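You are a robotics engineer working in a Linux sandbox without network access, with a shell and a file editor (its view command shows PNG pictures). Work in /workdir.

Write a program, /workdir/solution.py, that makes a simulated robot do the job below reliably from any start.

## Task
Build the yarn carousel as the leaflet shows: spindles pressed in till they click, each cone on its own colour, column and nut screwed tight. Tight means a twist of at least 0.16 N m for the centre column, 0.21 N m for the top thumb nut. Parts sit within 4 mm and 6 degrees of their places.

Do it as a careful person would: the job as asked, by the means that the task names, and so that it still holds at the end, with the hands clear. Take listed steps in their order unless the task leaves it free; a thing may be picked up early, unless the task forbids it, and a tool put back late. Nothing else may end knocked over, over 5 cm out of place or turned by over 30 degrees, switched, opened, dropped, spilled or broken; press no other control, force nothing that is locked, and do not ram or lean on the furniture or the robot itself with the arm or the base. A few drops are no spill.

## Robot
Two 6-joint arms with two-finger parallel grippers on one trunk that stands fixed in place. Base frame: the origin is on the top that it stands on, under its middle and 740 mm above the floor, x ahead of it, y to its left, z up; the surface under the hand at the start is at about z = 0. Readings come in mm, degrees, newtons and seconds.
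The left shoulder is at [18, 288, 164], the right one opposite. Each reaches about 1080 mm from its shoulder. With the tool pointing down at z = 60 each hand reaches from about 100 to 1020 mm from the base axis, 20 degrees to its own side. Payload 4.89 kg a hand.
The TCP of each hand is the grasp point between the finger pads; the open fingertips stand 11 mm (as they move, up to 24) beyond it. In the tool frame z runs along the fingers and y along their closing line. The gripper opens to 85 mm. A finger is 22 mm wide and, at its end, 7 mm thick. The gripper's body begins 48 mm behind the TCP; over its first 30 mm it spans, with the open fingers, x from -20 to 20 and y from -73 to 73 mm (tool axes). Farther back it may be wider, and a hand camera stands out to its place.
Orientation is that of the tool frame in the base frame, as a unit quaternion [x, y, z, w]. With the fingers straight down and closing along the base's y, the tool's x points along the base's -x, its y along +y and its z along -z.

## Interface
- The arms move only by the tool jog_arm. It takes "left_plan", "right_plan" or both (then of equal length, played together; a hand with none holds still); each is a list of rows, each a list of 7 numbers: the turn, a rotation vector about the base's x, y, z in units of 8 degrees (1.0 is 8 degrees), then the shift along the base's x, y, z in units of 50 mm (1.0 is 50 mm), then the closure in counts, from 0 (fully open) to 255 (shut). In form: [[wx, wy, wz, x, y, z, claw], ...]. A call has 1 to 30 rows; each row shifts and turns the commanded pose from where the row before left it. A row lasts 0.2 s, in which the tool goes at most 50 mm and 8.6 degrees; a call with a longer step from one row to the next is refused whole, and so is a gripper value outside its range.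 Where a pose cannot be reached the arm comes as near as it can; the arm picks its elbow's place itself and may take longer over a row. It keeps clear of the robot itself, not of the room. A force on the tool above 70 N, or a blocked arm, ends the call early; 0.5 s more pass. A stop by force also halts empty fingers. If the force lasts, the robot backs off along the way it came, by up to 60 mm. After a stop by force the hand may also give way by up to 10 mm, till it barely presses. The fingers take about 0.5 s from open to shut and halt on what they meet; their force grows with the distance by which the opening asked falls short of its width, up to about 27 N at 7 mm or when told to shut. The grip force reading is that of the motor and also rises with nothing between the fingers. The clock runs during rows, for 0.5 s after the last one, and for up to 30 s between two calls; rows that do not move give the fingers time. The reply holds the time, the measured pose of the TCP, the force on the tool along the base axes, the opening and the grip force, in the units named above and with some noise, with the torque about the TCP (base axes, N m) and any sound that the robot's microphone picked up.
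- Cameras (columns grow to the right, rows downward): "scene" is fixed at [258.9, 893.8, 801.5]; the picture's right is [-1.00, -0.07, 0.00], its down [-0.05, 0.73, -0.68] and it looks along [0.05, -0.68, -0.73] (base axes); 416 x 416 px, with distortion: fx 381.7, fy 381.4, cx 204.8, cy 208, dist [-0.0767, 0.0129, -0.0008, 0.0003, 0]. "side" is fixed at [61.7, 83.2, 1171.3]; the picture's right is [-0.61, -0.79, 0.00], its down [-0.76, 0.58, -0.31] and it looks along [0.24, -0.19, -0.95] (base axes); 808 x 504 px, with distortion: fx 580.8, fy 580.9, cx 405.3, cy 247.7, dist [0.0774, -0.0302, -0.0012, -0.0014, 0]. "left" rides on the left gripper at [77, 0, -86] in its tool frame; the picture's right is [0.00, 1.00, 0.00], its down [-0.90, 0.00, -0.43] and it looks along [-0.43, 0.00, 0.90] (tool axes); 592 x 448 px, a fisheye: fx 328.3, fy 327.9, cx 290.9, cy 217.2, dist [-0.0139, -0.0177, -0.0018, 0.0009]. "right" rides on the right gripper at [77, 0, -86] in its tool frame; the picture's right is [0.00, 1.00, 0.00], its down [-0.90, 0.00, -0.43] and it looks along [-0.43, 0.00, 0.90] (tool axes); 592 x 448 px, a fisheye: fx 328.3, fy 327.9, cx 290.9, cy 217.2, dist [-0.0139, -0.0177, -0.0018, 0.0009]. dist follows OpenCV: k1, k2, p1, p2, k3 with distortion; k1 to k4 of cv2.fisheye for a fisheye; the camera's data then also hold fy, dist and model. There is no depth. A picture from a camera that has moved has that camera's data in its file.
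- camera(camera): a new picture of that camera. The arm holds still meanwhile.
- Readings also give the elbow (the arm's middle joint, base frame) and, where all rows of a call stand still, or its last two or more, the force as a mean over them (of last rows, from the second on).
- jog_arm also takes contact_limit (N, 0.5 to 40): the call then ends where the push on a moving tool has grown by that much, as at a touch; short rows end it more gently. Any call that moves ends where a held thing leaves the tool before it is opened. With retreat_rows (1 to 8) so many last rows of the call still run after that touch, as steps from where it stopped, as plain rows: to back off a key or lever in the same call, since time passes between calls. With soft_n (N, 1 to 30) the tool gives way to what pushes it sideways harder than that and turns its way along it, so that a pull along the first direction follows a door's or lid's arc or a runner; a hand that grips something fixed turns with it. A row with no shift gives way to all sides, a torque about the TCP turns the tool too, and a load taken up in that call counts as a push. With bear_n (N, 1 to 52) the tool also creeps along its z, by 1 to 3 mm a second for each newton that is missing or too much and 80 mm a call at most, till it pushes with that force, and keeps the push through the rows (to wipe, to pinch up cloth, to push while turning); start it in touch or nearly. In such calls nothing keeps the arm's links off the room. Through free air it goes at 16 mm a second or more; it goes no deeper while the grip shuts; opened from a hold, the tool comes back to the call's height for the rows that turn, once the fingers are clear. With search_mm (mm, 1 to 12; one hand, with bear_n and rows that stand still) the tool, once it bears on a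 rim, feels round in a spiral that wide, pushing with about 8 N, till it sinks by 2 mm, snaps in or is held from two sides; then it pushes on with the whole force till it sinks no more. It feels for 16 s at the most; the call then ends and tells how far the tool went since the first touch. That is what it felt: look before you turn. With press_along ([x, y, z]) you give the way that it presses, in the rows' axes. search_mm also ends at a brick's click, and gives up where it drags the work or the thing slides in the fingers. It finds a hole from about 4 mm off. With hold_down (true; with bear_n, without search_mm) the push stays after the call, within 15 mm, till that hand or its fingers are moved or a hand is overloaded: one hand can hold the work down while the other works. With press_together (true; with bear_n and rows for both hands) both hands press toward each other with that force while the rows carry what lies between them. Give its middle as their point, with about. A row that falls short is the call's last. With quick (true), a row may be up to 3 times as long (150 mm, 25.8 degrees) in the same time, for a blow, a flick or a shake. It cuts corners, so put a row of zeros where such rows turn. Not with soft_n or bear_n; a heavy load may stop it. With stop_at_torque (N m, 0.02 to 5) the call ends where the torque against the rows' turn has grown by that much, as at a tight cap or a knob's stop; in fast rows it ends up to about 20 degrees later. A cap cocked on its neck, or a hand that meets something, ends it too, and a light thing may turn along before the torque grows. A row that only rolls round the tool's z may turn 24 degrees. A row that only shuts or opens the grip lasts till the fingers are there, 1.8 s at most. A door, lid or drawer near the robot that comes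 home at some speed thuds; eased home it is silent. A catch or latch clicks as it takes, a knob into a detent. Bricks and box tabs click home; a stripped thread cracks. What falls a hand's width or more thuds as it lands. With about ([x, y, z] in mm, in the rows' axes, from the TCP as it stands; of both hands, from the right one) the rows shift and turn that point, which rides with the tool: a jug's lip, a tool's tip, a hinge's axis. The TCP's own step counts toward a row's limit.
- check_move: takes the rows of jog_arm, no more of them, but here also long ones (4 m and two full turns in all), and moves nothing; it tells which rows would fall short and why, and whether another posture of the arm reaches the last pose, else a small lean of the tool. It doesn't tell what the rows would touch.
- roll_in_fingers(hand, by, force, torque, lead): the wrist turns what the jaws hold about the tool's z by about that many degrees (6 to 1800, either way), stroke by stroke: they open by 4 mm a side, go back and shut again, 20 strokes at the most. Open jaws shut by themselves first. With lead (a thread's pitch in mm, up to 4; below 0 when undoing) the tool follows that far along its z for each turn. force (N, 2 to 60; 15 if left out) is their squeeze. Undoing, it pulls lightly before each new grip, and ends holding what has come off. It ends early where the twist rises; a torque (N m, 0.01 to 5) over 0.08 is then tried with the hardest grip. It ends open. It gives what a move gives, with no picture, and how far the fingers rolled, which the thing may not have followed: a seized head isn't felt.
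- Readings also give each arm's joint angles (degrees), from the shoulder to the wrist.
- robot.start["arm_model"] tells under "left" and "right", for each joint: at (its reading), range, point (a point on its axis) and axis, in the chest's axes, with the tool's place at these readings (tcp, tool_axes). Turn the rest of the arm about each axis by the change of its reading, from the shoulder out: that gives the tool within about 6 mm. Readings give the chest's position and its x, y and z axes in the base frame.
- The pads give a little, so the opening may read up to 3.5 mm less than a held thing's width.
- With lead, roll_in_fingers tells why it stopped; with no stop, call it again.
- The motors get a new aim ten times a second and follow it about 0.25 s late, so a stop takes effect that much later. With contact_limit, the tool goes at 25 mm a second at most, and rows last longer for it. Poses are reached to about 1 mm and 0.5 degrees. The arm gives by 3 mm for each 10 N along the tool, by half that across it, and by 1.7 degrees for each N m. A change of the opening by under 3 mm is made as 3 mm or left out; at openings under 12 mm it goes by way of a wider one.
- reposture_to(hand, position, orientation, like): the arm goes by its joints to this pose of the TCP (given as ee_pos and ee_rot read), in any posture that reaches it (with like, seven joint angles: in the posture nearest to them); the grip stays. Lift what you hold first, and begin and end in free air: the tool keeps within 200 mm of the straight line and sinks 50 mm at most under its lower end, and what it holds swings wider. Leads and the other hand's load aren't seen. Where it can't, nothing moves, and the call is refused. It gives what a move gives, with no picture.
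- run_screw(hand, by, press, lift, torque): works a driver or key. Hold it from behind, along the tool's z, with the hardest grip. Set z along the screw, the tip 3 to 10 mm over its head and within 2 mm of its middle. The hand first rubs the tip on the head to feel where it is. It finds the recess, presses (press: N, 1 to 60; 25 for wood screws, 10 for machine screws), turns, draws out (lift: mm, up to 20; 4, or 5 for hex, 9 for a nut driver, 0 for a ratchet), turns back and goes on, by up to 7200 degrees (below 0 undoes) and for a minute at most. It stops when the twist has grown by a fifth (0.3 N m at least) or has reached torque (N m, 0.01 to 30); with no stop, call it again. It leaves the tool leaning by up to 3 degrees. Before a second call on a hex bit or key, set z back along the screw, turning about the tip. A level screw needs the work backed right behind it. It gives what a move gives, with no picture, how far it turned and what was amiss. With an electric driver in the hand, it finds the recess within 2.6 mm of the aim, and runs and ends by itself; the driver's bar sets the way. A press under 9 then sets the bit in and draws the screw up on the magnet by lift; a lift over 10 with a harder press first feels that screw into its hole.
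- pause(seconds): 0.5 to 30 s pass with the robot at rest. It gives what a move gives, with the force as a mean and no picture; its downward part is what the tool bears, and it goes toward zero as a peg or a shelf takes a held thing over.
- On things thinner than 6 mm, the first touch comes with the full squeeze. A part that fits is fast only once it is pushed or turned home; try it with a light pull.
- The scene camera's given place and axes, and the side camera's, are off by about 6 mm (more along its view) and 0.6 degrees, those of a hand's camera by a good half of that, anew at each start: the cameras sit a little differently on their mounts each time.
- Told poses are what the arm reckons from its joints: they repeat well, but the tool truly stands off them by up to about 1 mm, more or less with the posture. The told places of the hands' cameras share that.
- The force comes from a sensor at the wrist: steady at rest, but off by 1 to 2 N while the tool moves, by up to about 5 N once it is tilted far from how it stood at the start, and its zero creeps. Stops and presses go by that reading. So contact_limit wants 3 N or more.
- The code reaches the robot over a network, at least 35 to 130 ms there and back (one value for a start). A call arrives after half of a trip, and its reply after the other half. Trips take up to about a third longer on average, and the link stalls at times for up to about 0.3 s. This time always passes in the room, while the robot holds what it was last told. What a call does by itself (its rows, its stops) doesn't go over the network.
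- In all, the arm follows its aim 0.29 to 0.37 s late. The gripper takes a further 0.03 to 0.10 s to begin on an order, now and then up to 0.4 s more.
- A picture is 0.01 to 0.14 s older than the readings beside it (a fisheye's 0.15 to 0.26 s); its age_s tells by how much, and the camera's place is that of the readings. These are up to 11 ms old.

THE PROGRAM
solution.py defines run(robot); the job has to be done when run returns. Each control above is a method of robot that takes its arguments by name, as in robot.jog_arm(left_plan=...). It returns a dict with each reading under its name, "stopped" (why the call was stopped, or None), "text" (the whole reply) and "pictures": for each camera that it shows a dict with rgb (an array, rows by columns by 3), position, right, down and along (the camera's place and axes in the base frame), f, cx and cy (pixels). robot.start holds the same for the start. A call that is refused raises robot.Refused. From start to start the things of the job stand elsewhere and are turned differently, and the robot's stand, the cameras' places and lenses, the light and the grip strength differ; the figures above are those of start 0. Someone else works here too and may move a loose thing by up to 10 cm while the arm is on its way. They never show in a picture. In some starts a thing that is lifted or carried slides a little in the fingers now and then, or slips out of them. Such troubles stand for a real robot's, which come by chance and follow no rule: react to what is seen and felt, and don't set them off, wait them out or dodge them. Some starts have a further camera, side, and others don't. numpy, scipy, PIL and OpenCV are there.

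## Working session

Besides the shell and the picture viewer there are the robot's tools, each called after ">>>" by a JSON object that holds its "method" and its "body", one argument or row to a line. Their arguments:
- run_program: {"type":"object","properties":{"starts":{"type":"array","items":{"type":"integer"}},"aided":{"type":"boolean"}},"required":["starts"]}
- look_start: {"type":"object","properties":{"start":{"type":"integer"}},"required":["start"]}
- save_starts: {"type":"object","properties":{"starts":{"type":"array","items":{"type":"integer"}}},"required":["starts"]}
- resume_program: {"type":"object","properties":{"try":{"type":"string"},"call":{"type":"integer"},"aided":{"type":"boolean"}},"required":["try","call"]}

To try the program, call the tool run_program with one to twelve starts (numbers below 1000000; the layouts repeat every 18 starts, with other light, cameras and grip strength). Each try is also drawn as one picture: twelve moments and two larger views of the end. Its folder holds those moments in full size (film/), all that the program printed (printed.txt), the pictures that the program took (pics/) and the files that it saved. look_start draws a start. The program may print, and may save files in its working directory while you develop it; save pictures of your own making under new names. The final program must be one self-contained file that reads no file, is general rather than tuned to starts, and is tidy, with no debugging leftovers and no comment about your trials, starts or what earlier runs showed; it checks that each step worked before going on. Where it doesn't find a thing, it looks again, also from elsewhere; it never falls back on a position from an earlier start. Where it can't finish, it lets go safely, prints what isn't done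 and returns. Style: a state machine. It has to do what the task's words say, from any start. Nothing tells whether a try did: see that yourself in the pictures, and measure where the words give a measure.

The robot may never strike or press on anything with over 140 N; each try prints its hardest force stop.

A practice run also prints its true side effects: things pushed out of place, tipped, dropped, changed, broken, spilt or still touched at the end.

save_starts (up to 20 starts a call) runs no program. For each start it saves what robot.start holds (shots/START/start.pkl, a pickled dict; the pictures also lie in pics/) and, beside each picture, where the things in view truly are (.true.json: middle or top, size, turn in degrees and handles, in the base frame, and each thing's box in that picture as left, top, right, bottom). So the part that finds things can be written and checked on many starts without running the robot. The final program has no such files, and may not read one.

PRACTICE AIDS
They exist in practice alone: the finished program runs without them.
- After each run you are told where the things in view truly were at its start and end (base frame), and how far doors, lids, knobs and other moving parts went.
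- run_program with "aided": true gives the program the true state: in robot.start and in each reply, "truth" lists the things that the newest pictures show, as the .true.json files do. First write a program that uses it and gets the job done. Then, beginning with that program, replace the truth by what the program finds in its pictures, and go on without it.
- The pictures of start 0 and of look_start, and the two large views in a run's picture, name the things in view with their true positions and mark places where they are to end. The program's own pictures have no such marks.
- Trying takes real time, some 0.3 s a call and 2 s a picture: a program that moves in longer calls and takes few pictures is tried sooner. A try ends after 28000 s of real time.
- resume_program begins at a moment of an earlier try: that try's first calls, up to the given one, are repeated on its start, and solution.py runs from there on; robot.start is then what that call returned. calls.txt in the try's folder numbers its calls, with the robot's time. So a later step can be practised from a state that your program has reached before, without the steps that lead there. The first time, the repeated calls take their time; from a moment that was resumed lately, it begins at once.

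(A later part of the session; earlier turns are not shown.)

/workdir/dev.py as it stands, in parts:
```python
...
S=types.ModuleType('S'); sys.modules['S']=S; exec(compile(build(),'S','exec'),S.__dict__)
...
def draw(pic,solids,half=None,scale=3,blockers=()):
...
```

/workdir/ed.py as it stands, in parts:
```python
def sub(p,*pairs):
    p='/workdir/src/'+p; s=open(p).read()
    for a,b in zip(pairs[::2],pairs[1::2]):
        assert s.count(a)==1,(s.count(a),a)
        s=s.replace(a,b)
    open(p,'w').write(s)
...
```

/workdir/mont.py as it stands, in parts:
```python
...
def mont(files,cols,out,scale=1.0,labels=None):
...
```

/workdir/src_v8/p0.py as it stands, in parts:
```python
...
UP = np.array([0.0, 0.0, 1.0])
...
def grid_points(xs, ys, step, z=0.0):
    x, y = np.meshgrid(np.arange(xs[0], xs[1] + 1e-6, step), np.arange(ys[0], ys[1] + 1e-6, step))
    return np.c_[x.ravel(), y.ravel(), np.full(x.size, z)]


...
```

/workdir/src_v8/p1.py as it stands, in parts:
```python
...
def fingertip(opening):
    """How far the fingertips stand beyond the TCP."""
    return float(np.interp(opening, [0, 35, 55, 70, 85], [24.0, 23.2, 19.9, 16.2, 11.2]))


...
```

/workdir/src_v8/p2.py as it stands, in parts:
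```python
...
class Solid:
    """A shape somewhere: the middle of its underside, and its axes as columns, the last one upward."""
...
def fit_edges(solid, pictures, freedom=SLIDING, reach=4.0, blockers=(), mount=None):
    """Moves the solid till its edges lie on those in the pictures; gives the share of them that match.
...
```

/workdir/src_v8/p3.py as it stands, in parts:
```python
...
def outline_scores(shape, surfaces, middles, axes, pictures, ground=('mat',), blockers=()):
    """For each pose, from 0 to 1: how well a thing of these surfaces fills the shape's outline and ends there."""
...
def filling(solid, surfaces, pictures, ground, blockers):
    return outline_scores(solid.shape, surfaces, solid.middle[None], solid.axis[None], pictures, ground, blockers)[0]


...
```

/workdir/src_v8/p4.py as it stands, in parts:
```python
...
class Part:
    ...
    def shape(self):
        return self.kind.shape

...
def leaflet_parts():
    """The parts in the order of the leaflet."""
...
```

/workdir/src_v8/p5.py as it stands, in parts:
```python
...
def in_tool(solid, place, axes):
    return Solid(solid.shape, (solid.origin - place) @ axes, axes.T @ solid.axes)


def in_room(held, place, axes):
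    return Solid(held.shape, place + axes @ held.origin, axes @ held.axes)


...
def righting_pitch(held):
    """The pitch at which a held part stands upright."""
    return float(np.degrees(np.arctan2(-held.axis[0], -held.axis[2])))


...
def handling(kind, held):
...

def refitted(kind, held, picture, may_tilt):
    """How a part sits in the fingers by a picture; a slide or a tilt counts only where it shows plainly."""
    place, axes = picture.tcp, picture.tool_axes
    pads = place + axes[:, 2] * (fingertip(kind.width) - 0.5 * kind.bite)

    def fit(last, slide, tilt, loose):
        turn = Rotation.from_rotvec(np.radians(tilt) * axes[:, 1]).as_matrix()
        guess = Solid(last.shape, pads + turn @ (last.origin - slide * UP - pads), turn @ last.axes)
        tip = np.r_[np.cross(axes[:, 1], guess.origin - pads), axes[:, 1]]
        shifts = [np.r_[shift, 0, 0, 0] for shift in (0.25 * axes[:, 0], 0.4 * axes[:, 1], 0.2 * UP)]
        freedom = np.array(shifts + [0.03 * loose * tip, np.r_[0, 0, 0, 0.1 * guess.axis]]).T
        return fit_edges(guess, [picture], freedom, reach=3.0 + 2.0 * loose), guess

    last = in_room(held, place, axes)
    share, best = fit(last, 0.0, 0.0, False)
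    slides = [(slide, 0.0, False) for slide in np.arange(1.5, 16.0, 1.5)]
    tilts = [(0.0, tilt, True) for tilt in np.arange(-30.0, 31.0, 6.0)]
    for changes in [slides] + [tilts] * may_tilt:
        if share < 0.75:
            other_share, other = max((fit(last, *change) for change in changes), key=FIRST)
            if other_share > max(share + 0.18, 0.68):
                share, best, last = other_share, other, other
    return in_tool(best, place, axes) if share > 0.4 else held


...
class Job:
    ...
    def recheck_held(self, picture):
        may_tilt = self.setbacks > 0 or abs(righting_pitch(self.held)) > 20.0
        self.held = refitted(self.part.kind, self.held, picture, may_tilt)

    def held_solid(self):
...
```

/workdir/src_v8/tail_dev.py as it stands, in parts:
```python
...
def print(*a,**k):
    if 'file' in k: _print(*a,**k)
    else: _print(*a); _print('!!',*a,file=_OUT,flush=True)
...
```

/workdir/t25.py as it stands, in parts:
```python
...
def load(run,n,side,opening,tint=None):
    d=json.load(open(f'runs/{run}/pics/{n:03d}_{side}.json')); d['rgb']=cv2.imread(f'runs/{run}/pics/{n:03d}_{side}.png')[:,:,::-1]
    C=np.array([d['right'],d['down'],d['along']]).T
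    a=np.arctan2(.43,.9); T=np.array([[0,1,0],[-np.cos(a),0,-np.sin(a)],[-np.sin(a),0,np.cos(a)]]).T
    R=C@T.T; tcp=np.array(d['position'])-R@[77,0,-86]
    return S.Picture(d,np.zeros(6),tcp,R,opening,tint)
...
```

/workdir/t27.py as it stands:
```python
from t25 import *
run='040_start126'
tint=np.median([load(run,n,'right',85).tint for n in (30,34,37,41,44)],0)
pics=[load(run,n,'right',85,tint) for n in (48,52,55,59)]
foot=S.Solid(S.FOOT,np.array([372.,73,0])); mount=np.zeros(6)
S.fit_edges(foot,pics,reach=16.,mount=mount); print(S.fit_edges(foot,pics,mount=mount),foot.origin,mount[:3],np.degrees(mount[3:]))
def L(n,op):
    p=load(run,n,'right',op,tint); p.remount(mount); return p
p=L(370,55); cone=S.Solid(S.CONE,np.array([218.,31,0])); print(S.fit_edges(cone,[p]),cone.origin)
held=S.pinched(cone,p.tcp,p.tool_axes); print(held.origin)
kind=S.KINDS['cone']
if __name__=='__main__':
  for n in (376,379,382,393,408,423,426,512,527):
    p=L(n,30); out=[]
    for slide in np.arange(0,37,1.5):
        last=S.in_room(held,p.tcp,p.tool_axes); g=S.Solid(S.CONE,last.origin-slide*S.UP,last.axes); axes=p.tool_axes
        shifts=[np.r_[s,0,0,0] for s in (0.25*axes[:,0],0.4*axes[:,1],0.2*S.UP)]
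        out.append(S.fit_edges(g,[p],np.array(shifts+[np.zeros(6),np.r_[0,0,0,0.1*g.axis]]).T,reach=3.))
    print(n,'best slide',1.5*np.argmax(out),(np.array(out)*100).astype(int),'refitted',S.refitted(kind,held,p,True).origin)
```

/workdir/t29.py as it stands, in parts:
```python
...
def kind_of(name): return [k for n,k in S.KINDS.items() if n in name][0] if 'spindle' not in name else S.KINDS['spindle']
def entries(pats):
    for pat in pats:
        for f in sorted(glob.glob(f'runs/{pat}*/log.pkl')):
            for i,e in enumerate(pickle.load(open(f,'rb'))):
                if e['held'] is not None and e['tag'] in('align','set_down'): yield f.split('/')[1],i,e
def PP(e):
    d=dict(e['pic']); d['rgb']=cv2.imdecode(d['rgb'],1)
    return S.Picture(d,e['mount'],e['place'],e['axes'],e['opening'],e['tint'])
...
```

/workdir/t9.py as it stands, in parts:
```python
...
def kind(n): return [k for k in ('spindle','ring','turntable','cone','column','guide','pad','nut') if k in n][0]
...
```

```bash
cd /workdir && cat > t30.py <<'E'
from t29 import *
def surf(name): return [p for p in S.leaflet_parts() if p.name==name][0].surfaces
def grid(kind,held,p,surfaces):
    axes=p.tool_axes; pads=p.tcp+axes[:,2]*(S.fingertip(kind.width)-0.5*kind.bite); last=S.in_room(held,p.tcp,axes)
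    ch=[(0.,0.)]+[(s,t) for s in np.arange(0,kind.shape.drums[0][2]-kind.pinch,2.) for t in np.arange(-48,49,3.)]
    sol=[]
    for s,t in ch:
        turn=S.Rotation.from_rotvec(np.radians(t)*axes[:,1]).as_matrix()
        sol.append(S.Solid(last.shape,pads+turn@(last.origin-s*S.UP-pads),turn@last.axes))
    sc=S.outline_scores(kind.shape,surfaces,np.array([g.middle for g in sol]),np.array([g.axis for g in sol]),[p],None)
    i=sc.argmax(); return sc[0],sc[i],ch[i],sol[i]
if __name__=='__main__':
    import t27
    for n in (376,379,382,393,397,408,411,423,426):
        p=t27.L(n,30); a,b,c,g=grid(t27.kind,t27.held,p,('red',)); print(n,round(a,2),round(b,2),c,round(S.fit_edges(g,[p],np.diag([2,2,2,.05,.05,0]),reach=3.),2))
    sh=collections.defaultdict(list)
    for run,i,e in entries(['032','033','034','035','039']):
        k=kind_of(e['part'])
        if k.shape.squat: continue
        p=PP(e); held=S.Solid(k.shape,*e['held'])
        name=e['part'].split()[0] if 'spindle' in e['part'] else e['part'].split()[-1]
        a,b,c,g=grid(k,held,p,surf(e['part'])); sh[name].append(a)
        if b>a+0.25: print(run,i,e['tag'],e['part'],round(a,2),round(b,2),c,'op',e['opening'],'edge',round(S.fit_edges(g,[p],np.diag([2,2,2,.05,.05,0]),reach=3.),2))
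    for n,v in sh.items(): print(n,len(v),np.percentile(v,[0,1,5,25,50])*100)
E
time python3 t30.py | sed 's/np.float64//g'
```

```text
0.9423076923076923 [371.7  71.6   0. ] [-1.1 -1.9 -1.1] [0.1 0.1 0.1]
0.963963963963964 [217.9  31.1   0. ]
[-0.9  0.  51.6]
376 0.0 1.0 ((28.0), (36.0)) 0.38
379 0.33 1.0 ((26.0), (42.0)) 0.47
382 0.33 1.0 ((26.0), (42.0)) 0.49
393 0.0 1.0 ((24.0), (48.0)) 0.5
397 0.35 1.0 ((26.0), (42.0)) 0.48
408 0.0 1.0 ((26.0), (42.0)) 0.48
411 0.0 1.0 ((26.0), (42.0)) 0.64
423 0.39 1.0 ((26.0), (42.0)) 0.66
426 0.0 1.0 ((26.0), (42.0)) 0.58
032_start63 71 align red cone 0.67 1.0 ((24.0), (-12.0)) op 32.0 edge 0.38
032_start64 69 align red cone 0.67 1.0 ((20.0), (-9.0)) op 32.5 edge 0.33
032_start65 58 align spindle on orange 0.54 0.84 ((22.0), (-3.0)) op 12.1 edge 0.62
032_start65 68 align red cone 0.73 1.0 ((20.0), (-12.0)) op 34.0 edge 0.3
032_start66 59 align red cone 0.58 1.0 ((28.0), (-12.0)) op 33.3 edge 0.36
032_start66 95 align thumb nut 0.71 1.0 ((4.0), (-42.0)) op 31.7 edge 0.58
032_start67 46 set_down spindle on red 0.5 1.0 ((8.0), (48.0)) op 11.9 edge 0.67
032_start67 76 align red cone 0.64 1.0 ((24.0), (-12.0)) op 33.5 edge 0.29
032_start68 59 align red cone 0.64 1.0 ((24.0), (-12.0)) op 33.5 edge 0.25
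032_start68 97 set_down thumb nut 0.71 1.0 ((2.0), (18.0)) op 31.6 edge 0.57
032_start69 75 align red cone 0.67 0.95 ((28.0), (-9.0)) op 32.0 edge 0.24
032_start69 115 align thumb nut 0.71 1.0 ((4.0), (48.0)) op 32.0 edge 0.19
032_start70 71 set_down red cone 0.43 0.75 ((26.0), (-3.0)) op 32.7 edge 0.25
032_start70 82 align red cone 0.67 1.0 ((28.0), (-9.0)) op 32.4 edge 0.46
033_start71 51 align red cone 0.67 1.0 ((20.0), (-9.0)) op 33.5 edge 0.26
033_start71 55 align orange cone 0.64 1.0 ((22.0), (-9.0)) op 33.5 edge 0.34
033_start71 59 align yellow cone 0.67 1.0 ((20.0), (-15.0)) op 32.8 edge 0.5
033_start71 63 align green cone 0.67 1.0 ((22.0), (-18.0)) op 32.5 edge 0.27
033_start71 67 align blue cone 0.67 1.0 ((26.0), (-9.0)) op 32.0 edge 0.33
033_start71 71 align purple cone 0.67 1.0 ((26.0), (-9.0)) op 32.0 edge 0.17
033_start72 52 align red cone 0.67 1.0 ((22.0), (-9.0)) op 33.6 edge 0.3
033_start72 59 align orange cone 0.64 1.0 ((24.0), (-15.0)) op 32.4 edge 0.45
033_start72 63 align yellow cone 0.64 1.0 ((20.0), (-9.0)) op 33.6 edge 0.43
033_start72 70 align green cone 0.67 1.0 ((22.0), (-9.0)) op 33.1 edge 0.34
033_start72 75 align blue cone 0.67 1.0 ((26.0), (-12.0)) op 32.4 edge 0.4
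033_start72 79 align purple cone 0.64 1.0 ((24.0), (-15.0)) op 33.1 edge 0.3
033_start73 54 set_down red cone 0.43 0.8 ((4.0), (-39.0)) op 32.8 edge 0.28
033_start73 57 align red cone 0.64 1.0 ((28.0), (-6.0)) op 33.2 edge 0.26
033_start73 61 align orange cone 0.58 1.0 ((28.0), (-9.0)) op 33.6 edge 0.41
033_start73 65 align yellow cone 0.64 0.96 ((28.0), (-9.0)) op 32.0 edge 0.38
033_start73 69 align green cone 0.64 1.0 ((26.0), (-12.0)) op 32.8 edge 0.32
033_start73 73 align blue cone 0.58 1.0 ((28.0), (-12.0)) op 32.8 edge 0.42
033_start73 77 align purple cone 0.58 0.94 ((28.0), (-9.0)) op 32.0 edge 0.31
033_start74 56 align red cone 0.67 1.0 ((20.0), (-9.0)) op 33.3 edge 0.35
033_start74 60 align orange cone 0.67 1.0 ((26.0), (-9.0)) op 32.0 edge 0.43
033_start74 64 align yellow cone 0.67 1.0 ((22.0), (-15.0)) op 32.3 edge 0.54
033_start74 68 align green cone 0.67 1.0 ((20.0), (-9.0)) op 33.3 edge 0.31
033_start74 72 set_down blue cone 0.43 0.69 ((28.0), (-3.0)) op 33.3 edge 0.38
033_start74 75 align blue cone 0.67 1.0 ((24.0), (-9.0)) op 33.3 edge 0.32
033_start74 79 align purple cone 0.67 1.0 ((24.0), (-15.0)) op 33.7 edge 0.38
033_start75 50 align red cone 0.67 1.0 ((24.0), (-15.0)) op 33.6 edge 0.42
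033_start75 54 align orange cone 0.67 1.0 ((24.0), (-9.0)) op 32.4 edge 0.33
033_start75 58 align yellow cone 0.67 1.0 ((22.0), (-9.0)) op 33.2 edge 0.46
033_start75 62 align green cone 0.64 1.0 ((24.0), (-12.0)) op 33.6 edge 0.38
033_start75 66 align blue cone 0.67 1.0 ((28.0), (-9.0)) op 33.6 edge 0.23
033_start75 70 align purple cone 0.64 1.0 ((22.0), (-15.0)) op 32.8 edge 0.39
033_start76 62 align red cone 0.58 1.0 ((28.0), (-12.0)) op 33.3 edge 0.45
033_start76 66 align orange cone 0.58 1.0 ((28.0), (-12.0)) op 32.3 edge 0.51
033_start76 79 align yellow cone 0.58 1.0 ((28.0), (-9.0)) op 32.0 edge 0.58
033_start76 83 align green cone 0.58 1.0 ((28.0), (-12.0)) op 33.6 edge 0.49
033_start76 87 align blue cone 0.58 1.0 ((28.0), (-9.0)) op 32.3 edge 0.39
033_start76 92 align purple cone 0.67 1.0 ((18.0), (-15.0)) op 33.3 edge 0.39
033_start77 49 set_down red cone 0.43 0.8 ((0.0), (-15.0)) op 33.3 edge 0.41
033_start77 52 align red cone 0.64 1.0 ((26.0), (-9.0)) op 33.6 edge 0.36
033_start77 56 align orange cone 0.64 1.0 ((26.0), (-9.0)) op 33.3 edge 0.37
033_start77 60 align yellow cone 0.64 1.0 ((24.0), (-9.0)) op 33.6 edge 0.53
033_start77 64 set_down green cone 0.43 0.69 ((28.0), (-3.0)) op 33.6 edge 0.37
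033_start77 67 align green cone 0.64 1.0 ((26.0), (-9.0)) op 32.8 edge 0.38
033_start77 71 set_down blue cone 0.43 0.87 ((2.0), (-45.0)) op 32.8 edge 0.37
033_start77 74 align blue cone 0.64 1.0 ((28.0), (-9.0)) op 33.3 edge 0.32
033_start77 78 align purple cone 0.64 1.0 ((22.0), (-9.0)) op 33.3 edge 0.4
033_start78 47 align red cone 0.67 1.0 ((22.0), (-18.0)) op 33.6 edge 0.28
033_start78 51 align orange cone 0.67 1.0 ((20.0), (-15.0)) op 33.2 edge 0.46
033_start78 55 align yellow cone 0.67 1.0 ((22.0), (-15.0)) op 32.3 edge 0.43
033_start78 59 align green cone 0.67 1.0 ((22.0), (-12.0)) op 33.2 edge 0.34
033_start78 63 align blue cone 0.67 1.0 ((22.0), (-15.0)) op 32.8 edge 0.36
033_start78 67 align purple cone 0.67 1.0 ((22.0), (-12.0)) op 32.1 edge 0.29
033_start79 57 align red cone 0.64 0.99 ((28.0), (-9.0)) op 33.6 edge 0.29
033_start79 61 align orange cone 0.64 0.99 ((26.0), (-9.0)) op 33.2 edge 0.32
033_start79 65 set_down yellow cone 0.36 0.8 ((20.0), (21.0)) op 33.2 edge 0.35
033_start79 68 align yellow cone 0.64 1.0 ((26.0), (-12.0)) op 33.6 edge 0.24
033_start80 55 align red cone 0.67 1.0 ((22.0), (-12.0)) op 33.6 edge 0.28
033_start80 59 align orange cone 0.67 1.0 ((22.0), (-9.0)) op 32.8 edge 0.43
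033_start80 63 set_down yellow cone 0.51 0.76 ((4.0), (-6.0)) op 32.3 edge 0.59
033_start80 66 align yellow cone 0.67 1.0 ((20.0), (-12.0)) op 32.3 edge 0.5
033_start80 70 align green cone 0.67 1.0 ((20.0), (-9.0)) op 32.8 edge 0.21
033_start80 74 align blue cone 0.67 1.0 ((24.0), (-15.0)) op 32.1 edge 0.46
033_start80 78 align purple cone 0.67 1.0 ((20.0), (-9.0)) op 33.2 edge 0.21
033_start81 64 align red cone 0.67 1.0 ((22.0), (-12.0)) op 32.6 edge 0.45
033_start81 69 align orange cone 0.67 1.0 ((22.0), (-9.0)) op 33.6 edge 0.37
033_start81 73 align yellow cone 0.67 1.0 ((20.0), (-18.0)) op 33.3 edge 0.4
033_start81 77 align green cone 0.67 1.0 ((24.0), (-12.0)) op 33.3 edge 0.3
033_start81 81 align blue cone 0.64 1.0 ((26.0), (-12.0)) op 32.6 edge 0.41
033_start81 88 align purple cone 0.67 0.95 ((28.0), (-12.0)) op 32.0 edge 0.29
033_start84 54 align red cone 0.58 1.0 ((26.0), (-9.0)) op 33.3 edge 0.36
033_start84 58 align orange cone 0.64 1.0 ((26.0), (-9.0)) op 32.7 edge 0.4
033_start84 62 align yellow cone 0.64 1.0 ((24.0), (-12.0)) op 33.6 edge 0.41
033_start84 66 align green cone 0.64 1.0 ((24.0), (-9.0)) op 33.3 edge 0.25
033_start84 70 align blue cone 0.64 1.0 ((26.0), (-12.0)) op 33.6 edge 0.42
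033_start84 74 align purple cone 0.64 1.0 ((24.0), (-12.0)) op 32.7 edge 0.19
034_start82 54 align red cone 0.67 1.0 ((24.0), (-15.0)) op 33.4 edge 0.31
034_start82 58 align orange cone 0.64 0.95 ((26.0), (-9.0)) op 32.3 edge 0.42
034_start82 62 align yellow cone 0.58 1.0 ((26.0), (-12.0)) op 32.7 edge 0.56
034_start82 66 align green cone 0.64 1.0 ((26.0), (-9.0)) op 31.9 edge 0.32
034_start82 70 align blue cone 0.64 1.0 ((26.0), (-9.0)) op 32.3 edge 0.26
034_start82 74 align purple cone 0.58 1.0 ((26.0), (-12.0)) op 32.7 edge 0.53
034_start83 51 align red cone 0.67 1.0 ((24.0), (-6.0)) op 31.9 edge 0.23
034_start83 55 align orange cone 0.67 1.0 ((22.0), (-9.0)) op 33.1 edge 0.4
034_start83 59 set_down yellow cone 0.43 0.8 ((0.0), (6.0)) op 31.9 edge 0.36
034_start83 62 align yellow cone 0.67 1.0 ((24.0), (-15.0)) op 33.6 edge 0.38
034_start83 66 align green cone 0.67 1.0 ((22.0), (-9.0)) op 32.9 edge 0.25
034_start83 70 set_down blue cone 0.43 0.69 ((24.0), (0.0)) op 33.1 edge 0.21
034_start83 73 align blue cone 0.67 1.0 ((24.0), (-15.0)) op 33.6 edge 0.36
034_start83 77 align purple cone 0.64 0.99 ((24.0), (-12.0)) op 32.4 edge 0.24
034_start85 49 align red cone 0.67 1.0 ((22.0), (-18.0)) op 32.5 edge 0.29
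034_start85 53 align orange cone 0.64 1.0 ((22.0), (-9.0)) op 33.7 edge 0.32
034_start85 57 align yellow cone 0.64 1.0 ((22.0), (-12.0)) op 33.7 edge 0.35
034_start85 61 align green cone 0.64 1.0 ((22.0), (-18.0)) op 33.7 edge 0.35
034_start85 65 align blue cone 0.67 1.0 ((22.0), (-15.0)) op 33.7 edge 0.24
034_start85 69 align purple cone 0.67 0.98 ((24.0), (-9.0)) op 32.8 edge 0.27
034_start86 54 align red cone 0.64 1.0 ((22.0), (-12.0)) op 33.1 edge 0.33
034_start86 58 align orange cone 0.64 1.0 ((26.0), (-15.0)) op 31.9 edge 0.46
034_start86 62 set_down yellow cone 0.43 0.8 ((2.0), (-45.0)) op 32.9 edge 0.49
034_start86 65 align yellow cone 0.64 1.0 ((20.0), (-9.0)) op 32.4 edge 0.37
034_start86 69 align green cone 0.58 1.0 ((28.0), (-9.0)) op 33.1 edge 0.26
034_start86 73 align blue cone 0.67 1.0 ((28.0), (-12.0)) op 33.6 edge 0.39
034_start86 78 set_down purple cone 0.43 0.72 ((0.0), (-48.0)) op 33.1 edge 0.3
034_start86 81 align purple cone 0.64 1.0 ((26.0), (-12.0)) op 31.9 edge 0.29
034_start87 64 align red cone 0.67 1.0 ((22.0), (-15.0)) op 32.0 edge 0.46
034_start87 68 align orange cone 0.73 1.0 ((24.0), (-9.0)) op 33.7 edge 0.47
034_start87 72 align yellow cone 0.64 1.0 ((22.0), (-15.0)) op 32.0 edge 0.59
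034_start87 76 align green cone 0.64 1.0 ((22.0), (-18.0)) op 32.5 edge 0.29
034_start87 80 align blue cone 0.73 1.0 ((22.0), (-15.0)) op 34.0 edge 0.38
034_start87 84 align purple cone 0.65 0.94 ((28.0), (-12.0)) op 31.6 edge 0.41
034_start88 51 set_down red cone 0.43 0.71 ((20.0), (0.0)) op 32.4 edge 0.32
034_start88 54 align red cone 0.64 1.0 ((20.0), (-9.0)) op 33.1 edge 0.24
034_start88 58 align orange cone 0.64 1.0 ((26.0), (-9.0)) op 33.1 edge 0.45
034_start88 62 align yellow cone 0.64 1.0 ((24.0), (-12.0)) op 32.4 edge 0.42
034_start88 69 align green cone 0.64 1.0 ((18.0), (-12.0)) op 33.5 edge 0.33
034_start88 73 align blue cone 0.67 1.0 ((24.0), (-12.0)) op 32.4 edge 0.47
034_start88 77 align purple cone 0.64 1.0 ((24.0), (-9.0)) op 33.1 edge 0.23
034_start89 53 align red cone 0.67 1.0 ((24.0), (-12.0)) op 33.6 edge 0.37
034_start89 57 align orange cone 0.67 1.0 ((24.0), (-9.0)) op 33.6 edge 0.4
034_start89 61 align yellow cone 0.64 1.0 ((22.0), (-15.0)) op 32.8 edge 0.33
034_start89 65 align green cone 0.64 1.0 ((22.0), (-18.0)) op 32.5 edge 0.2
034_start89 69 align blue cone 0.67 1.0 ((26.0), (-9.0)) op 31.9 edge 0.32
034_start89 74 align purple cone 0.67 1.0 ((28.0), (-12.0)) op 31.9 edge 0.22
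034_start90 55 align red cone 0.67 1.0 ((22.0), (-18.0)) op 33.6 edge 0.18
034_start90 62 align orange cone 0.64 1.0 ((22.0), (-9.0)) op 32.9 edge 0.38
034_start90 66 align yellow cone 0.64 1.0 ((18.0), (-18.0)) op 33.6 edge 0.37
034_start90 73 align green cone 0.67 1.0 ((20.0), (-15.0)) op 33.1 edge 0.28
034_start90 77 align blue cone 0.67 1.0 ((24.0), (-18.0)) op 32.4 edge 0.43
034_start90 81 align purple cone 0.67 1.0 ((22.0), (-9.0)) op 33.1 edge 0.15
034_start91 60 align red cone 0.67 1.0 ((24.0), (-12.0)) op 32.6 edge 0.29
034_start91 64 align orange cone 0.64 1.0 ((22.0), (-15.0)) op 33.7 edge 0.49
034_start91 68 align yellow cone 0.58 1.0 ((24.0), (-9.0)) op 32.9 edge 0.36
034_start91 73 align green cone 0.67 1.0 ((22.0), (-12.0)) op 32.9 edge 0.32
034_start91 77 align blue cone 0.58 1.0 ((22.0), (-9.0)) op 32.9 edge 0.22
034_start91 82 align purple cone 0.67 1.0 ((24.0), (-15.0)) op 33.7 edge 0.32
034_start92 56 align red cone 0.58 1.0 ((22.0), (-15.0)) op 33.1 edge 0.37
034_start92 77 align orange cone 0.64 1.0 ((22.0), (-9.0)) op 33.5 edge 0.38
034_start92 81 align yellow cone 0.64 1.0 ((22.0), (-9.0)) op 32.4 edge 0.4
034_start92 85 align green cone 0.67 1.0 ((26.0), (-18.0)) op 33.1 edge 0.24
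034_start92 92 align blue cone 0.67 1.0 ((22.0), (-18.0)) op 33.5 edge 0.13
034_start92 96 align purple cone 0.64 0.99 ((28.0), (-12.0)) op 32.8 edge 0.38
034_start94 57 align red cone 0.64 1.0 ((22.0), (-6.0)) op 33.2 edge 0.28
034_start94 61 align orange cone 0.67 1.0 ((22.0), (-15.0)) op 32.9 edge 0.48
034_start94 65 align yellow cone 0.64 1.0 ((20.0), (-9.0)) op 32.5 edge 0.36
034_start94 69 align green cone 0.64 1.0 ((20.0), (-12.0)) op 33.9 edge 0.23
034_start94 73 align blue cone 0.67 1.0 ((28.0), (-12.0)) op 32.5 edge 0.39
034_start94 77 align purple cone 0.64 1.0 ((26.0), (-9.0)) op 33.2 edge 0.34
034_start94 81 align centre column 0.53 0.79 ((6.0), (15.0)) op 27.6 edge 0.38
034_start97 56 align red cone 0.67 1.0 ((20.0), (-9.0)) op 33.2 edge 0.38
034_start97 60 align orange cone 0.67 1.0 ((20.0), (-6.0)) op 33.6 edge 0.34
034_start97 71 align yellow cone 0.67 1.0 ((20.0), (-12.0)) op 33.6 edge 0.47
034_start97 78 align green cone 0.67 1.0 ((22.0), (-15.0)) op 32.3 edge 0.51
034_start97 83 align blue cone 0.58 1.0 ((22.0), (-9.0)) op 33.2 edge 0.29
034_start97 87 align purple cone 0.67 1.0 ((22.0), (-9.0)) op 33.6 edge 0.28
035_start100 64 align red cone 0.67 1.0 ((24.0), (-9.0)) op 32.0 edge 0.35
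035_start100 68 align orange cone 0.67 1.0 ((22.0), (-12.0)) op 32.4 edge 0.3
035_start100 72 align yellow cone 0.67 1.0 ((22.0), (-15.0)) op 32.8 edge 0.3
035_start100 76 align green cone 0.64 1.0 ((22.0), (-15.0)) op 32.0 edge 0.35
035_start100 80 align blue cone 0.64 1.0 ((22.0), (-15.0)) op 32.8 edge 0.2
035_start100 84 align purple cone 0.67 1.0 ((20.0), (-12.0)) op 32.8 edge 0.27
035_start101 55 align red cone 0.58 1.0 ((24.0), (-15.0)) op 32.3 edge 0.21
035_start101 59 align orange cone 0.64 0.98 ((26.0), (-12.0)) op 33.1 edge 0.39
035_start101 66 align yellow cone 0.64 1.0 ((24.0), (-15.0)) op 33.1 edge 0.39
035_start101 70 align green cone 0.64 1.0 ((24.0), (-9.0)) op 32.7 edge 0.2
035_start101 74 set_down blue cone 0.43 0.72 ((0.0), (-45.0)) op 33.1 edge 0.31
035_start101 77 align blue cone 0.64 1.0 ((28.0), (-9.0)) op 33.4 edge 0.34
035_start101 82 align purple cone 0.64 1.0 ((22.0), (-15.0)) op 33.1 edge 0.27
035_start103 47 align red cone 0.58 1.0 ((20.0), (-9.0)) op 32.3 edge 0.32
035_start103 51 align orange cone 0.67 1.0 ((16.0), (-39.0)) op 33.7 edge 0.35
035_start103 55 align yellow cone 0.67 1.0 ((18.0), (-9.0)) op 32.8 edge 0.38
035_start103 59 align green cone 0.67 1.0 ((20.0), (-18.0)) op 33.2 edge 0.51
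035_start103 63 align blue cone 0.67 1.0 ((20.0), (-9.0)) op 32.8 edge 0.35
035_start103 67 align purple cone 0.67 1.0 ((20.0), (-15.0)) op 32.8 edge 0.24
035_start106 57 align red cone 0.64 1.0 ((26.0), (-6.0)) op 33.2 edge 0.22
035_start106 61 align orange cone 0.67 1.0 ((24.0), (-9.0)) op 32.8 edge 0.43
035_start106 65 align yellow cone 0.58 0.92 ((24.0), (-6.0)) op 33.7 edge 0.39
035_start106 72 align green cone 0.67 0.95 ((28.0), (-9.0)) op 33.7 edge 0.22
035_start106 76 align blue cone 0.64 1.0 ((26.0), (-9.0)) op 31.9 edge 0.38
035_start106 80 align purple cone 0.67 0.99 ((24.0), (-9.0)) op 33.2 edge 0.35
035_start106 98 set_down thumb nut 0.69 1.0 ((0.0), (-15.0)) op 31.9 edge 0.98
035_start110 56 align red cone 0.73 1.0 ((22.0), (-9.0)) op 33.3 edge 0.35
035_start110 60 align orange cone 0.67 1.0 ((24.0), (-15.0)) op 32.6 edge 0.33
035_start110 64 align yellow cone 0.67 1.0 ((20.0), (-12.0)) op 32.6 edge 0.48
035_start110 68 align green cone 0.67 1.0 ((22.0), (-12.0)) op 33.3 edge 0.36
035_start110 75 align blue cone 0.67 1.0 ((26.0), (-12.0)) op 33.7 edge 0.31
035_start110 79 align purple cone 0.67 1.0 ((22.0), (-9.0)) op 33.7 edge 0.38
035_start115 54 set_down red cone 0.43 0.75 ((28.0), (-3.0)) op 33.1 edge 0.26
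035_start115 57 align red cone 0.67 1.0 ((24.0), (-12.0)) op 33.1 edge 0.41
035_start115 61 align orange cone 0.67 1.0 ((22.0), (-9.0)) op 33.1 edge 0.45
035_start115 65 set_down yellow cone 0.36 0.8 ((0.0), (21.0)) op 33.1 edge 0.31
035_start115 68 align yellow cone 0.67 1.0 ((22.0), (-18.0)) op 33.1 edge 0.39
035_start115 75 align green cone 0.67 1.0 ((22.0), (-15.0)) op 32.4 edge 0.45
035_start115 79 align blue cone 0.64 1.0 ((26.0), (-15.0)) op 33.1 edge 0.29
035_start115 83 align purple cone 0.67 1.0 ((20.0), (-12.0)) op 33.6 edge 0.24
035_start133 34 align spindle on red 0.63 0.92 ((8.0), (-3.0)) op 12.2 edge 0.79
035_start133 54 set_down red cone 0.43 0.71 ((20.0), (-3.0)) op 33.6 edge 0.46
035_start133 57 align red cone 0.64 1.0 ((24.0), (-15.0)) op 33.3 edge 0.44
035_start133 61 align orange cone 0.67 1.0 ((26.0), (-15.0)) op 33.6 edge 0.5
035_start133 65 set_down yellow cone 0.43 0.8 ((0.0), (21.0)) op 33.6 edge 0.47
035_start133 68 align yellow cone 0.67 1.0 ((22.0), (-15.0)) op 33.3 edge 0.58
035_start133 72 set_down green cone 0.43 0.72 ((2.0), (-45.0)) op 32.6 edge 0.31
035_start133 75 align green cone 0.67 1.0 ((24.0), (-12.0)) op 32.0 edge 0.43
035_start133 80 align blue cone 0.64 1.0 ((26.0), (-12.0)) op 33.3 edge 0.32
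035_start133 84 align purple cone 0.64 1.0 ((20.0), (-9.0)) op 33.6 edge 0.26
035_start93 51 align red cone 0.67 1.0 ((22.0), (-9.0)) op 33.6 edge 0.26
035_start93 55 align orange cone 0.67 1.0 ((24.0), (-12.0)) op 32.9 edge 0.35
035_start93 59 align yellow cone 0.67 1.0 ((22.0), (-12.0)) op 33.6 edge 0.36
035_start93 63 align green cone 0.67 1.0 ((26.0), (-15.0)) op 33.9 edge 0.28
035_start93 67 align blue cone 0.67 0.95 ((28.0), (-9.0)) op 33.6 edge 0.17
035_start93 72 align purple cone 0.58 1.0 ((24.0), (-15.0)) op 32.9 edge 0.18
035_start95 51 align red cone 0.64 1.0 ((26.0), (-12.0)) op 33.2 edge 0.37
035_start95 55 align orange cone 0.64 1.0 ((20.0), (-12.0)) op 33.2 edge 0.35
035_start95 59 align yellow cone 0.64 1.0 ((26.0), (-15.0)) op 33.6 edge 0.57
035_start95 63 align green cone 0.64 0.99 ((24.0), (-15.0)) op 32.4 edge 0.33
035_start95 67 set_down blue cone 0.43 0.72 ((2.0), (-45.0)) op 32.8 edge 0.43
035_start95 70 align blue cone 0.64 1.0 ((28.0), (-12.0)) op 33.2 edge 0.36
035_start95 74 align purple cone 0.64 0.99 ((28.0), (-15.0)) op 33.2 edge 0.4
035_start96 48 align red cone 0.64 1.0 ((26.0), (-15.0)) op 33.6 edge 0.35
035_start96 52 align orange cone 0.71 1.0 ((18.0), (-9.0)) op 33.3 edge 0.37
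035_start96 56 align yellow cone 0.64 1.0 ((22.0), (-9.0)) op 32.6 edge 0.41
035_start96 60 set_down green cone 0.43 0.72 ((4.0), (-48.0)) op 32.6 edge 0.36
035_start96 63 align green cone 0.71 1.0 ((20.0), (-12.0)) op 33.6 edge 0.35
035_start96 67 align blue cone 0.64 1.0 ((22.0), (-15.0)) op 32.6 edge 0.39
035_start96 71 align purple cone 0.64 1.0 ((24.0), (-9.0)) op 33.6 edge 0.32
035_start98 56 align red cone 0.67 1.0 ((22.0), (-12.0)) op 33.5 edge 0.31
035_start98 60 align orange cone 0.64 1.0 ((26.0), (-9.0)) op 33.5 edge 0.37
035_start98 64 set_down yellow cone 0.43 0.8 ((2.0), (6.0)) op 32.5 edge 0.45
035_start98 67 align yellow cone 0.67 1.0 ((22.0), (-9.0)) op 32.5 edge 0.33
035_start98 72 set_down green cone 0.43 0.69 ((28.0), (-3.0)) op 32.8 edge 0.33
035_start98 75 align green cone 0.67 1.0 ((24.0), (-15.0)) op 32.5 edge 0.22
035_start98 79 align blue cone 0.67 1.0 ((28.0), (-12.0)) op 32.5 edge 0.31
035_start98 83 align purple cone 0.64 1.0 ((22.0), (-12.0)) op 33.5 edge 0.19
035_start99 52 align red cone 0.64 1.0 ((24.0), (-15.0)) op 32.9 edge 0.26
035_start99 56 align orange cone 0.64 1.0 ((24.0), (-12.0)) op 33.5 edge 0.42
035_start99 60 align yellow cone 0.64 1.0 ((22.0), (-9.0)) op 33.2 edge 0.41
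035_start99 64 align green cone 0.64 1.0 ((24.0), (-9.0)) op 33.5 edge 0.25
035_start99 68 align blue cone 0.67 1.0 ((24.0), (-12.0)) op 32.9 edge 0.3
035_start99 72 set_down purple cone 0.43 0.72 ((0.0), (-48.0)) op 31.9 edge 0.35
035_start99 75 align purple cone 0.64 1.0 ((24.0), (-9.0)) op 31.9 edge 0.28
035_start99 79 align centre column 0.45 0.88 ((2.0), (18.0)) op 27.9 edge 0.47
039_start102 53 align red cone 0.64 1.0 ((28.0), (-15.0)) op 33.7 edge 0.39
039_start102 58 align orange cone 0.64 1.0 ((22.0), (-9.0)) op 33.2 edge 0.42
039_start102 65 align yellow cone 0.67 1.0 ((22.0), (-15.0)) op 33.2 edge 0.47
039_start102 69 align green cone 0.64 1.0 ((20.0), (-18.0)) op 33.2 edge 0.18
039_start102 73 align blue cone 0.67 1.0 ((22.0), (-9.0)) op 33.2 edge 0.34
039_start102 77 align purple cone 0.67 1.0 ((22.0), (-15.0)) op 32.8 edge 0.25
039_start104 53 align red cone 0.65 1.0 ((22.0), (-15.0)) op 32.5 edge 0.34
039_start104 57 align orange cone 0.67 1.0 ((24.0), (-9.0)) op 32.8 edge 0.42
039_start104 65 align yellow cone 0.67 1.0 ((22.0), (-9.0)) op 32.5 edge 0.46
039_start104 69 align green cone 0.64 1.0 ((24.0), (-15.0)) op 32.8 edge 0.41
039_start104 73 align blue cone 0.67 1.0 ((24.0), (-9.0)) op 33.5 edge 0.42
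039_start104 77 set_down purple cone 0.43 0.69 ((28.0), (-3.0)) op 33.2 edge 0.3
039_start104 80 align purple cone 0.64 0.9 ((26.0), (-12.0)) op 32.8 edge 0.3
039_start105 62 align red cone 0.58 1.0 ((24.0), (-9.0)) op 32.4 edge 0.42
039_start105 66 align orange cone 0.67 1.0 ((28.0), (-9.0)) op 33.6 edge 0.35
039_start105 70 align yellow cone 0.67 1.0 ((28.0), (-12.0)) op 31.9 edge 0.47
039_start105 74 align green cone 0.64 1.0 ((26.0), (-12.0)) op 33.6 edge 0.46
039_start105 78 align blue cone 0.64 1.0 ((26.0), (-9.0)) op 33.6 edge 0.35
039_start105 82 align purple cone 0.58 0.95 ((28.0), (-9.0)) op 32.4 edge 0.27
039_start107 52 align red cone 0.64 1.0 ((24.0), (-9.0)) op 33.6 edge 0.4
039_start107 56 align orange cone 0.64 1.0 ((22.0), (-6.0)) op 33.6 edge 0.41
039_start107 60 align yellow cone 0.64 1.0 ((20.0), (-15.0)) op 32.4 edge 0.48
039_start107 64 align green cone 0.64 1.0 ((20.0), (-12.0)) op 32.4 edge 0.21
039_start107 68 align blue cone 0.67 1.0 ((24.0), (-15.0)) op 33.2 edge 0.31
039_start107 72 align purple cone 0.64 1.0 ((24.0), (-9.0)) op 32.0 edge 0.28
039_start108 52 align red cone 0.64 1.0 ((22.0), (-9.0)) op 33.6 edge 0.35
039_start108 59 align orange cone 0.64 1.0 ((22.0), (-9.0)) op 32.8 edge 0.47
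039_start108 63 align yellow cone 0.64 1.0 ((22.0), (-12.0)) op 32.0 edge 0.34
039_start108 70 align green cone 0.64 0.94 ((24.0), (-9.0)) op 32.4 edge 0.32
039_start108 74 align blue cone 0.58 1.0 ((24.0), (-15.0)) op 32.8 edge 0.38
039_start108 78 align purple cone 0.64 1.0 ((24.0), (-12.0)) op 32.4 edge 0.25
039_start109 67 align red cone 0.67 1.0 ((24.0), (-9.0)) op 32.8 edge 0.3
039_start109 71 align orange cone 0.67 1.0 ((24.0), (-12.0)) op 33.7 edge 0.32
039_start109 75 align yellow cone 0.67 1.0 ((22.0), (-12.0)) op 32.8 edge 0.38
039_start109 80 align green cone 0.58 1.0 ((22.0), (-12.0)) op 32.8 edge 0.28
039_start109 84 align blue cone 0.67 1.0 ((22.0), (-9.0)) op 32.8 edge 0.38
039_start109 88 align purple cone 0.67 0.94 ((26.0), (-6.0)) op 31.6 edge 0.29
039_start112 56 align red cone 0.64 1.0 ((24.0), (-15.0)) op 33.2 edge 0.49
039_start112 60 align orange cone 0.64 1.0 ((22.0), (-9.0)) op 32.8 edge 0.4
039_start112 64 align yellow cone 0.64 1.0 ((20.0), (-9.0)) op 32.5 edge 0.37
039_start112 68 align green cone 0.64 1.0 ((26.0), (-12.0)) op 34.0 edge 0.29
039_start112 72 align blue cone 0.67 1.0 ((24.0), (-9.0)) op 32.5 edge 0.27
039_start112 76 align purple cone 0.67 0.99 ((28.0), (-9.0)) op 33.2 edge 0.26
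039_start114 48 align red cone 0.58 1.0 ((18.0), (-12.0)) op 33.6 edge 0.36
039_start114 52 align orange cone 0.58 1.0 ((20.0), (-9.0)) op 33.2 edge 0.36
039_start114 56 align yellow cone 0.58 1.0 ((18.0), (-12.0)) op 33.6 edge 0.5
039_start114 60 align green cone 0.58 1.0 ((18.0), (-9.0)) op 33.2 edge 0.25
039_start114 64 align blue cone 0.58 1.0 ((20.0), (-15.0)) op 33.2 edge 0.28
039_start114 68 align purple cone 0.58 1.0 ((20.0), (-15.0)) op 32.3 edge 0.44
039_start116 54 align red cone 0.64 1.0 ((24.0), (-12.0)) op 33.6 edge 0.18
039_start116 59 align orange cone 0.67 1.0 ((24.0), (-12.0)) op 33.6 edge 0.57
039_start116 64 set_down yellow cone 0.43 0.8 ((0.0), (-18.0)) op 32.9 edge 0.38
039_start116 67 align yellow cone 0.64 1.0 ((24.0), (-12.0)) op 32.5 edge 0.33
039_start116 71 align green cone 0.64 1.0 ((20.0), (-12.0)) op 33.2 edge 0.15
039_start116 75 align blue cone 0.67 1.0 ((24.0), (-9.0)) op 32.5 edge 0.26
039_start116 79 align purple cone 0.64 1.0 ((22.0), (-15.0)) op 33.2 edge 0.14
039_start118 57 align red cone 0.67 1.0 ((24.0), (-12.0)) op 33.3 edge 0.34
039_start118 61 align orange cone 0.67 1.0 ((26.0), (-9.0)) op 32.3 edge 0.33
039_start118 65 align yellow cone 0.67 1.0 ((28.0), (-9.0)) op 33.3 edge 0.5
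039_start118 69 align green cone 0.64 1.0 ((24.0), (-12.0)) op 32.0 edge 0.32
039_start118 74 align blue cone 0.64 1.0 ((24.0), (-9.0)) op 32.6 edge 0.25
039_start118 78 align purple cone 0.64 0.99 ((26.0), (-9.0)) op 32.3 edge 0.36
039_start121 49 align red cone 0.64 1.0 ((22.0), (-15.0)) op 32.5 edge 0.28
039_start121 53 align orange cone 0.67 1.0 ((20.0), (-9.0)) op 33.6 edge 0.31
039_start121 57 align yellow cone 0.73 1.0 ((16.0), (-18.0)) op 33.6 edge 0.36
039_start121 61 align green cone 0.64 1.0 ((20.0), (-9.0)) op 33.3 edge 0.32
039_start121 65 align blue cone 0.67 1.0 ((20.0), (-18.0)) op 32.8 edge 0.26
039_start121 69 align purple cone 0.67 1.0 ((20.0), (-18.0)) op 32.8 edge 0.14
039_start151 54 set_down red cone 0.43 0.69 ((24.0), (-3.0)) op 33.4 edge 0.26
039_start151 57 align red cone 0.67 1.0 ((22.0), (-9.0)) op 33.1 edge 0.4
039_start151 61 align orange cone 0.67 1.0 ((24.0), (-12.0)) op 33.1 edge 0.43
039_start151 65 set_down yellow cone 0.43 0.72 ((0.0), (-21.0)) op 31.9 edge 0.33
039_start151 68 align yellow cone 0.64 1.0 ((22.0), (-6.0)) op 33.1 edge 0.42
039_start151 75 align green cone 0.64 1.0 ((24.0), (-9.0)) op 31.9 edge 0.35
039_start151 79 align blue cone 0.64 1.0 ((22.0), (-18.0)) op 33.1 edge 0.4
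039_start151 83 align purple cone 0.67 1.0 ((24.0), (-12.0)) op 33.4 edge 0.24
spindle 307 [47.6 50.4 59.6 68.4 72.8]
cone 353 [36.2 43.5 43.5 64.3 64.3]
column 56 [45.2 49.4 60.8 68.8 74.7]
nut 87 [69.4 71.2 83.3 83.6 95.2]
real	0m49.134s
user	0m44.372s
sys	0m4.216s
```

```bash
cd /workdir
cat > e21.py <<'E'
from ed import *
sub('p5.py','''def refitted(kind, held, picture, may_tilt):
    """How a part sits in the fingers by a picture; a slide or a tilt counts only where it shows plainly."""
    place, axes = picture.tcp, picture.tool_axes
    pads = place + axes[:, 2] * (fingertip(kind.width) - 0.5 * kind.bite)

    def fit(last, slide, tilt, loose):
        turn = Rotation.from_rotvec(np.radians(tilt) * axes[:, 1]).as_matrix()
        guess = Solid(last.shape, pads + turn @ (last.origin - slide * UP - pads), turn @ last.axes)
''','''def pad_middle(kind, picture):
    return picture.tcp + picture.tool_axes[:, 2] * (fingertip(kind.width) - 0.5 * kind.bite)


def slipped(kind, solid, picture, slide, tilt):
    """A held solid, once it has slid down between the pads and tipped about them."""
    pads, turn = pad_middle(kind, picture), Rotation.from_rotvec(np.radians(tilt) * picture.tool_axes[:, 1]).as_matrix()
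    return Solid(solid.shape, pads + turn @ (solid.origin - slide * UP - pads), turn @ solid.axes)


def regained(part, held, picture):
    """How a part sits in the fingers by its colour, where it has slipped right out of its expected outline."""
    kind, last = part.kind, in_room(held, picture.tcp, picture.tool_axes)
    if kind.shape.squat or filling(last, part.surfaces, [picture], None, ()) > 0.34:
        return held
    changes = grid_points((0.0, kind.shape.drums[0][2] - kind.pinch), (-48.0, 48.0), 2.0)[:, :2]
    middles, axes = np.stack([(guess.middle, guess.axis)
                              for guess in (slipped(kind, last, picture, *change) for change in changes)], 1)
    scores = outline_scores(kind.shape, part.surfaces, middles, axes, [picture], None)
    best = slipped(kind, last, picture, *np.median(changes[scores >= 0.95 * scores.max()], 0))
    return in_tool(best, picture.tcp, picture.tool_axes) if scores.max() > 0.85 else held


def refitted(kind, held, picture, may_tilt):
    """How a part sits in the fingers by its edges; a slide or a tilt counts only where it shows plainly."""
    place, axes, pads = picture.tcp, picture.tool_axes, pad_middle(kind, picture)

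    def fit(last, slide, tilt, loose):
        guess = slipped(kind, last, picture, slide, tilt)
''',
'''        self.held = refitted(self.part.kind, self.held, picture, may_tilt)
''','''        self.held = regained(self.part, refitted(self.part.kind, self.held, picture, may_tilt), picture)
''')
E
python3 e21.py && cat > t31.py <<'E'
from t29 import *
import t27,time
from dev import draw
from mont import mont
parts={p.name:p for p in S.leaflet_parts()}
ims=[]
for n in (376,379,382,393,397,408,411,423,426):
    p=t27.L(n,30); t=time.time(); h=S.regained(parts['red cone'],S.refitted(t27.kind,t27.held,p,n>390),p)
    h2=S.regained(parts['red cone'],S.refitted(t27.kind,h,p,True),p)
    print(n,h.origin,round(S.righting_pitch(h)),S.handling(t27.kind,h),'then',h2.origin,round(S.righting_pitch(h2)),round(time.time()-t,1))
    if n in (376,393,411,426): ims.append(draw(p,[S.in_room(h,p.tcp,p.tool_axes)],half=110,scale=2))
mont(ims,4,'v/g.png',0.8)
n=0; low=[]
for pat in ['031','032','033','034','035','039']:
  for f in sorted(glob.glob(f'runs/{pat}*/log.pkl')):
    L=pickle.load(open(f,'rb'))
    for i,e in enumerate(L):
        if e['held'] is None or e['tag'] not in('align','set_down','receive') or (e['tag']=='receive' and L[i-1]['tag']=='receive'): continue
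        part=parts[e['part']]
        if part.shape.squat: continue
        p=PP(e); held=S.refitted(part.kind,S.Solid(part.shape,*e['held']),p,abs(S.righting_pitch(S.Solid(part.shape,*e['held'])))>20); n+=1
        fl=S.filling(S.in_room(held,p.tcp,p.tool_axes),part.surfaces,[p],None,())
        h=S.regained(part,held,p)
        if fl<0.42: print(f.split('/')[1],i,e['tag'],e['part'],round(fl,2),'CHANGED' if h is not held else '',h.origin-held.origin)
print(n)
E
python3 t31.py 2>&1 | tail -40
```

```text
0.9423076923076923 [371.7  71.6   0. ] [-1.1 -1.9 -1.1] [0.1 0.1 0.1]
0.963963963963964 [217.9  31.1   0. ]
[-0.9  0.  51.6]
376 [35.8  0.4 68.3] 36 stand up then [35.8  0.4 68.3] 36 0.4
379 [37.6  0.2 67. ] 38 stand up then [37.6  0.2 67. ] 38 0.4
382 [37.5  0.2 67.1] 38 stand up then [37.5  0.2 67.1] 38 0.4
393 [39.7  0.  62.7] 42 stand up then [39.7  0.  62.7] 42 0.5
397 [-0.9  0.  51.6] 0 mount then [-0.9  0.  51.6] 0 0.5
408 [36.8 -0.  67.6] 37 stand up then [36.8 -0.  67.6] 37 0.6
411 [37.7  0.  66.9] 38 stand up then [37.7  0.  66.9] 38 0.6
423 [-0.9  0.  51.6] 0 mount then [-0.9  0.  51.6] 0 0.5
426 [37.6 -0.1 67. ] 38 stand up then [37.6 -0.1 67. ] 38 0.6
031_start59 48 set_down red cone 0.36  [0. 0. 0.]
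031_start61 66 set_down yellow cone 0.36  [0. 0. 0.]
033_start72 56 set_down orange cone 0.36  [0. 0. 0.]
033_start77 49 set_down red cone 0.36  [0. 0. 0.]
033_start79 65 set_down yellow cone 0.36  [0. 0. 0.]
034_start83 59 set_down yellow cone 0.36  [0. 0. 0.]
035_start115 65 set_down yellow cone 0.36  [0. 0. 0.]
035_start133 65 set_down yellow cone 0.36  [0. 0. 0.]
039_start151 65 set_down yellow cone 0.36  [0. 0. 0.]
911
```

View /workdir/v/g.png

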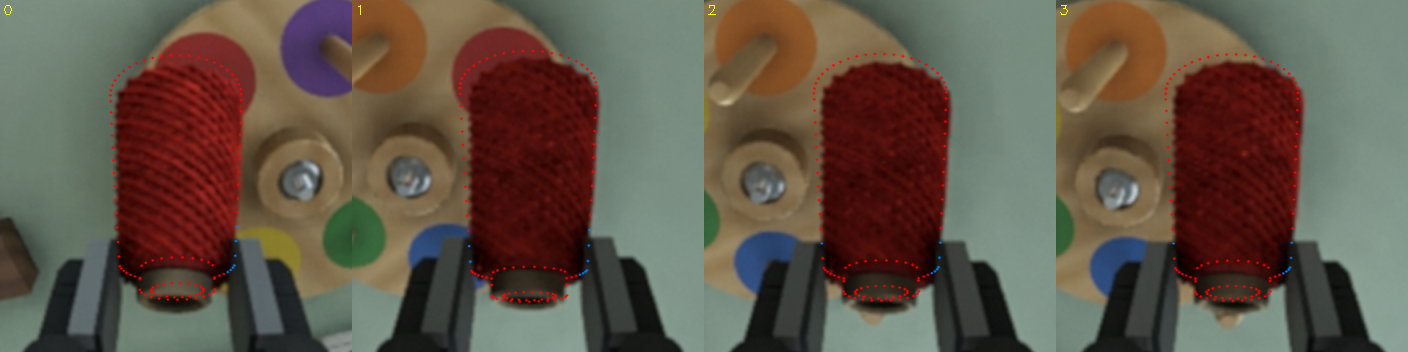

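```bash
cd /workdir && cat > e22.py <<'E'
from ed import *
sub('p5.py','''    if kind.shape.squat or filling(last, part.surfaces, [picture], None, ()) > 0.34:
        return held
''','''    needed = max(filling(last, part.surfaces, [picture], None, ()) + 0.57, 0.88)
    if kind.shape.squat or needed > 1.0:
        return held
''','''if scores.max() > 0.85 else held''','''if scores.max() > needed else held''')
E
python3 e22.py && sed -i 's/if fl<0.42: print/if h is not held: print/' t31.py && python3 t31.py 2>&1 | tail -14; ./mk.sh; awk 'length>120' solution.py | wc -l
```

```text
0.9423076923076923 [371.7  71.6   0. ] [-1.1 -1.9 -1.1] [0.1 0.1 0.1]
0.963963963963964 [217.9  31.1   0. ]
[-0.9  0.  51.6]
376 [35.8  0.4 68.3] 36 stand up then [35.8  0.4 68.3] 36 0.4
379 [37.6  0.2 67. ] 38 stand up then [37.6  0.2 67. ] 38 0.4
382 [37.5  0.2 67.1] 38 stand up then [37.5  0.2 67.1] 38 0.4
393 [39.7  0.  62.7] 42 stand up then [39.7  0.  62.7] 42 0.5
397 [37.8  0.  66.9] 38 stand up then [37.8  0.  66.9] 38 0.5
408 [36.8 -0.  67.6] 37 stand up then [36.8 -0.  67.6] 37 0.5
411 [37.7  0.  66.9] 38 stand up then [37.7  0.  66.9] 38 0.5
423 [37.9 -0.1 65.5] 39 stand up then [37.9 -0.1 65.5] 39 0.5
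426 [37.6 -0.1 67. ] 38 stand up then [37.6 -0.1 67. ] 38 0.5
911
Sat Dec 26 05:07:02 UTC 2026
7
```

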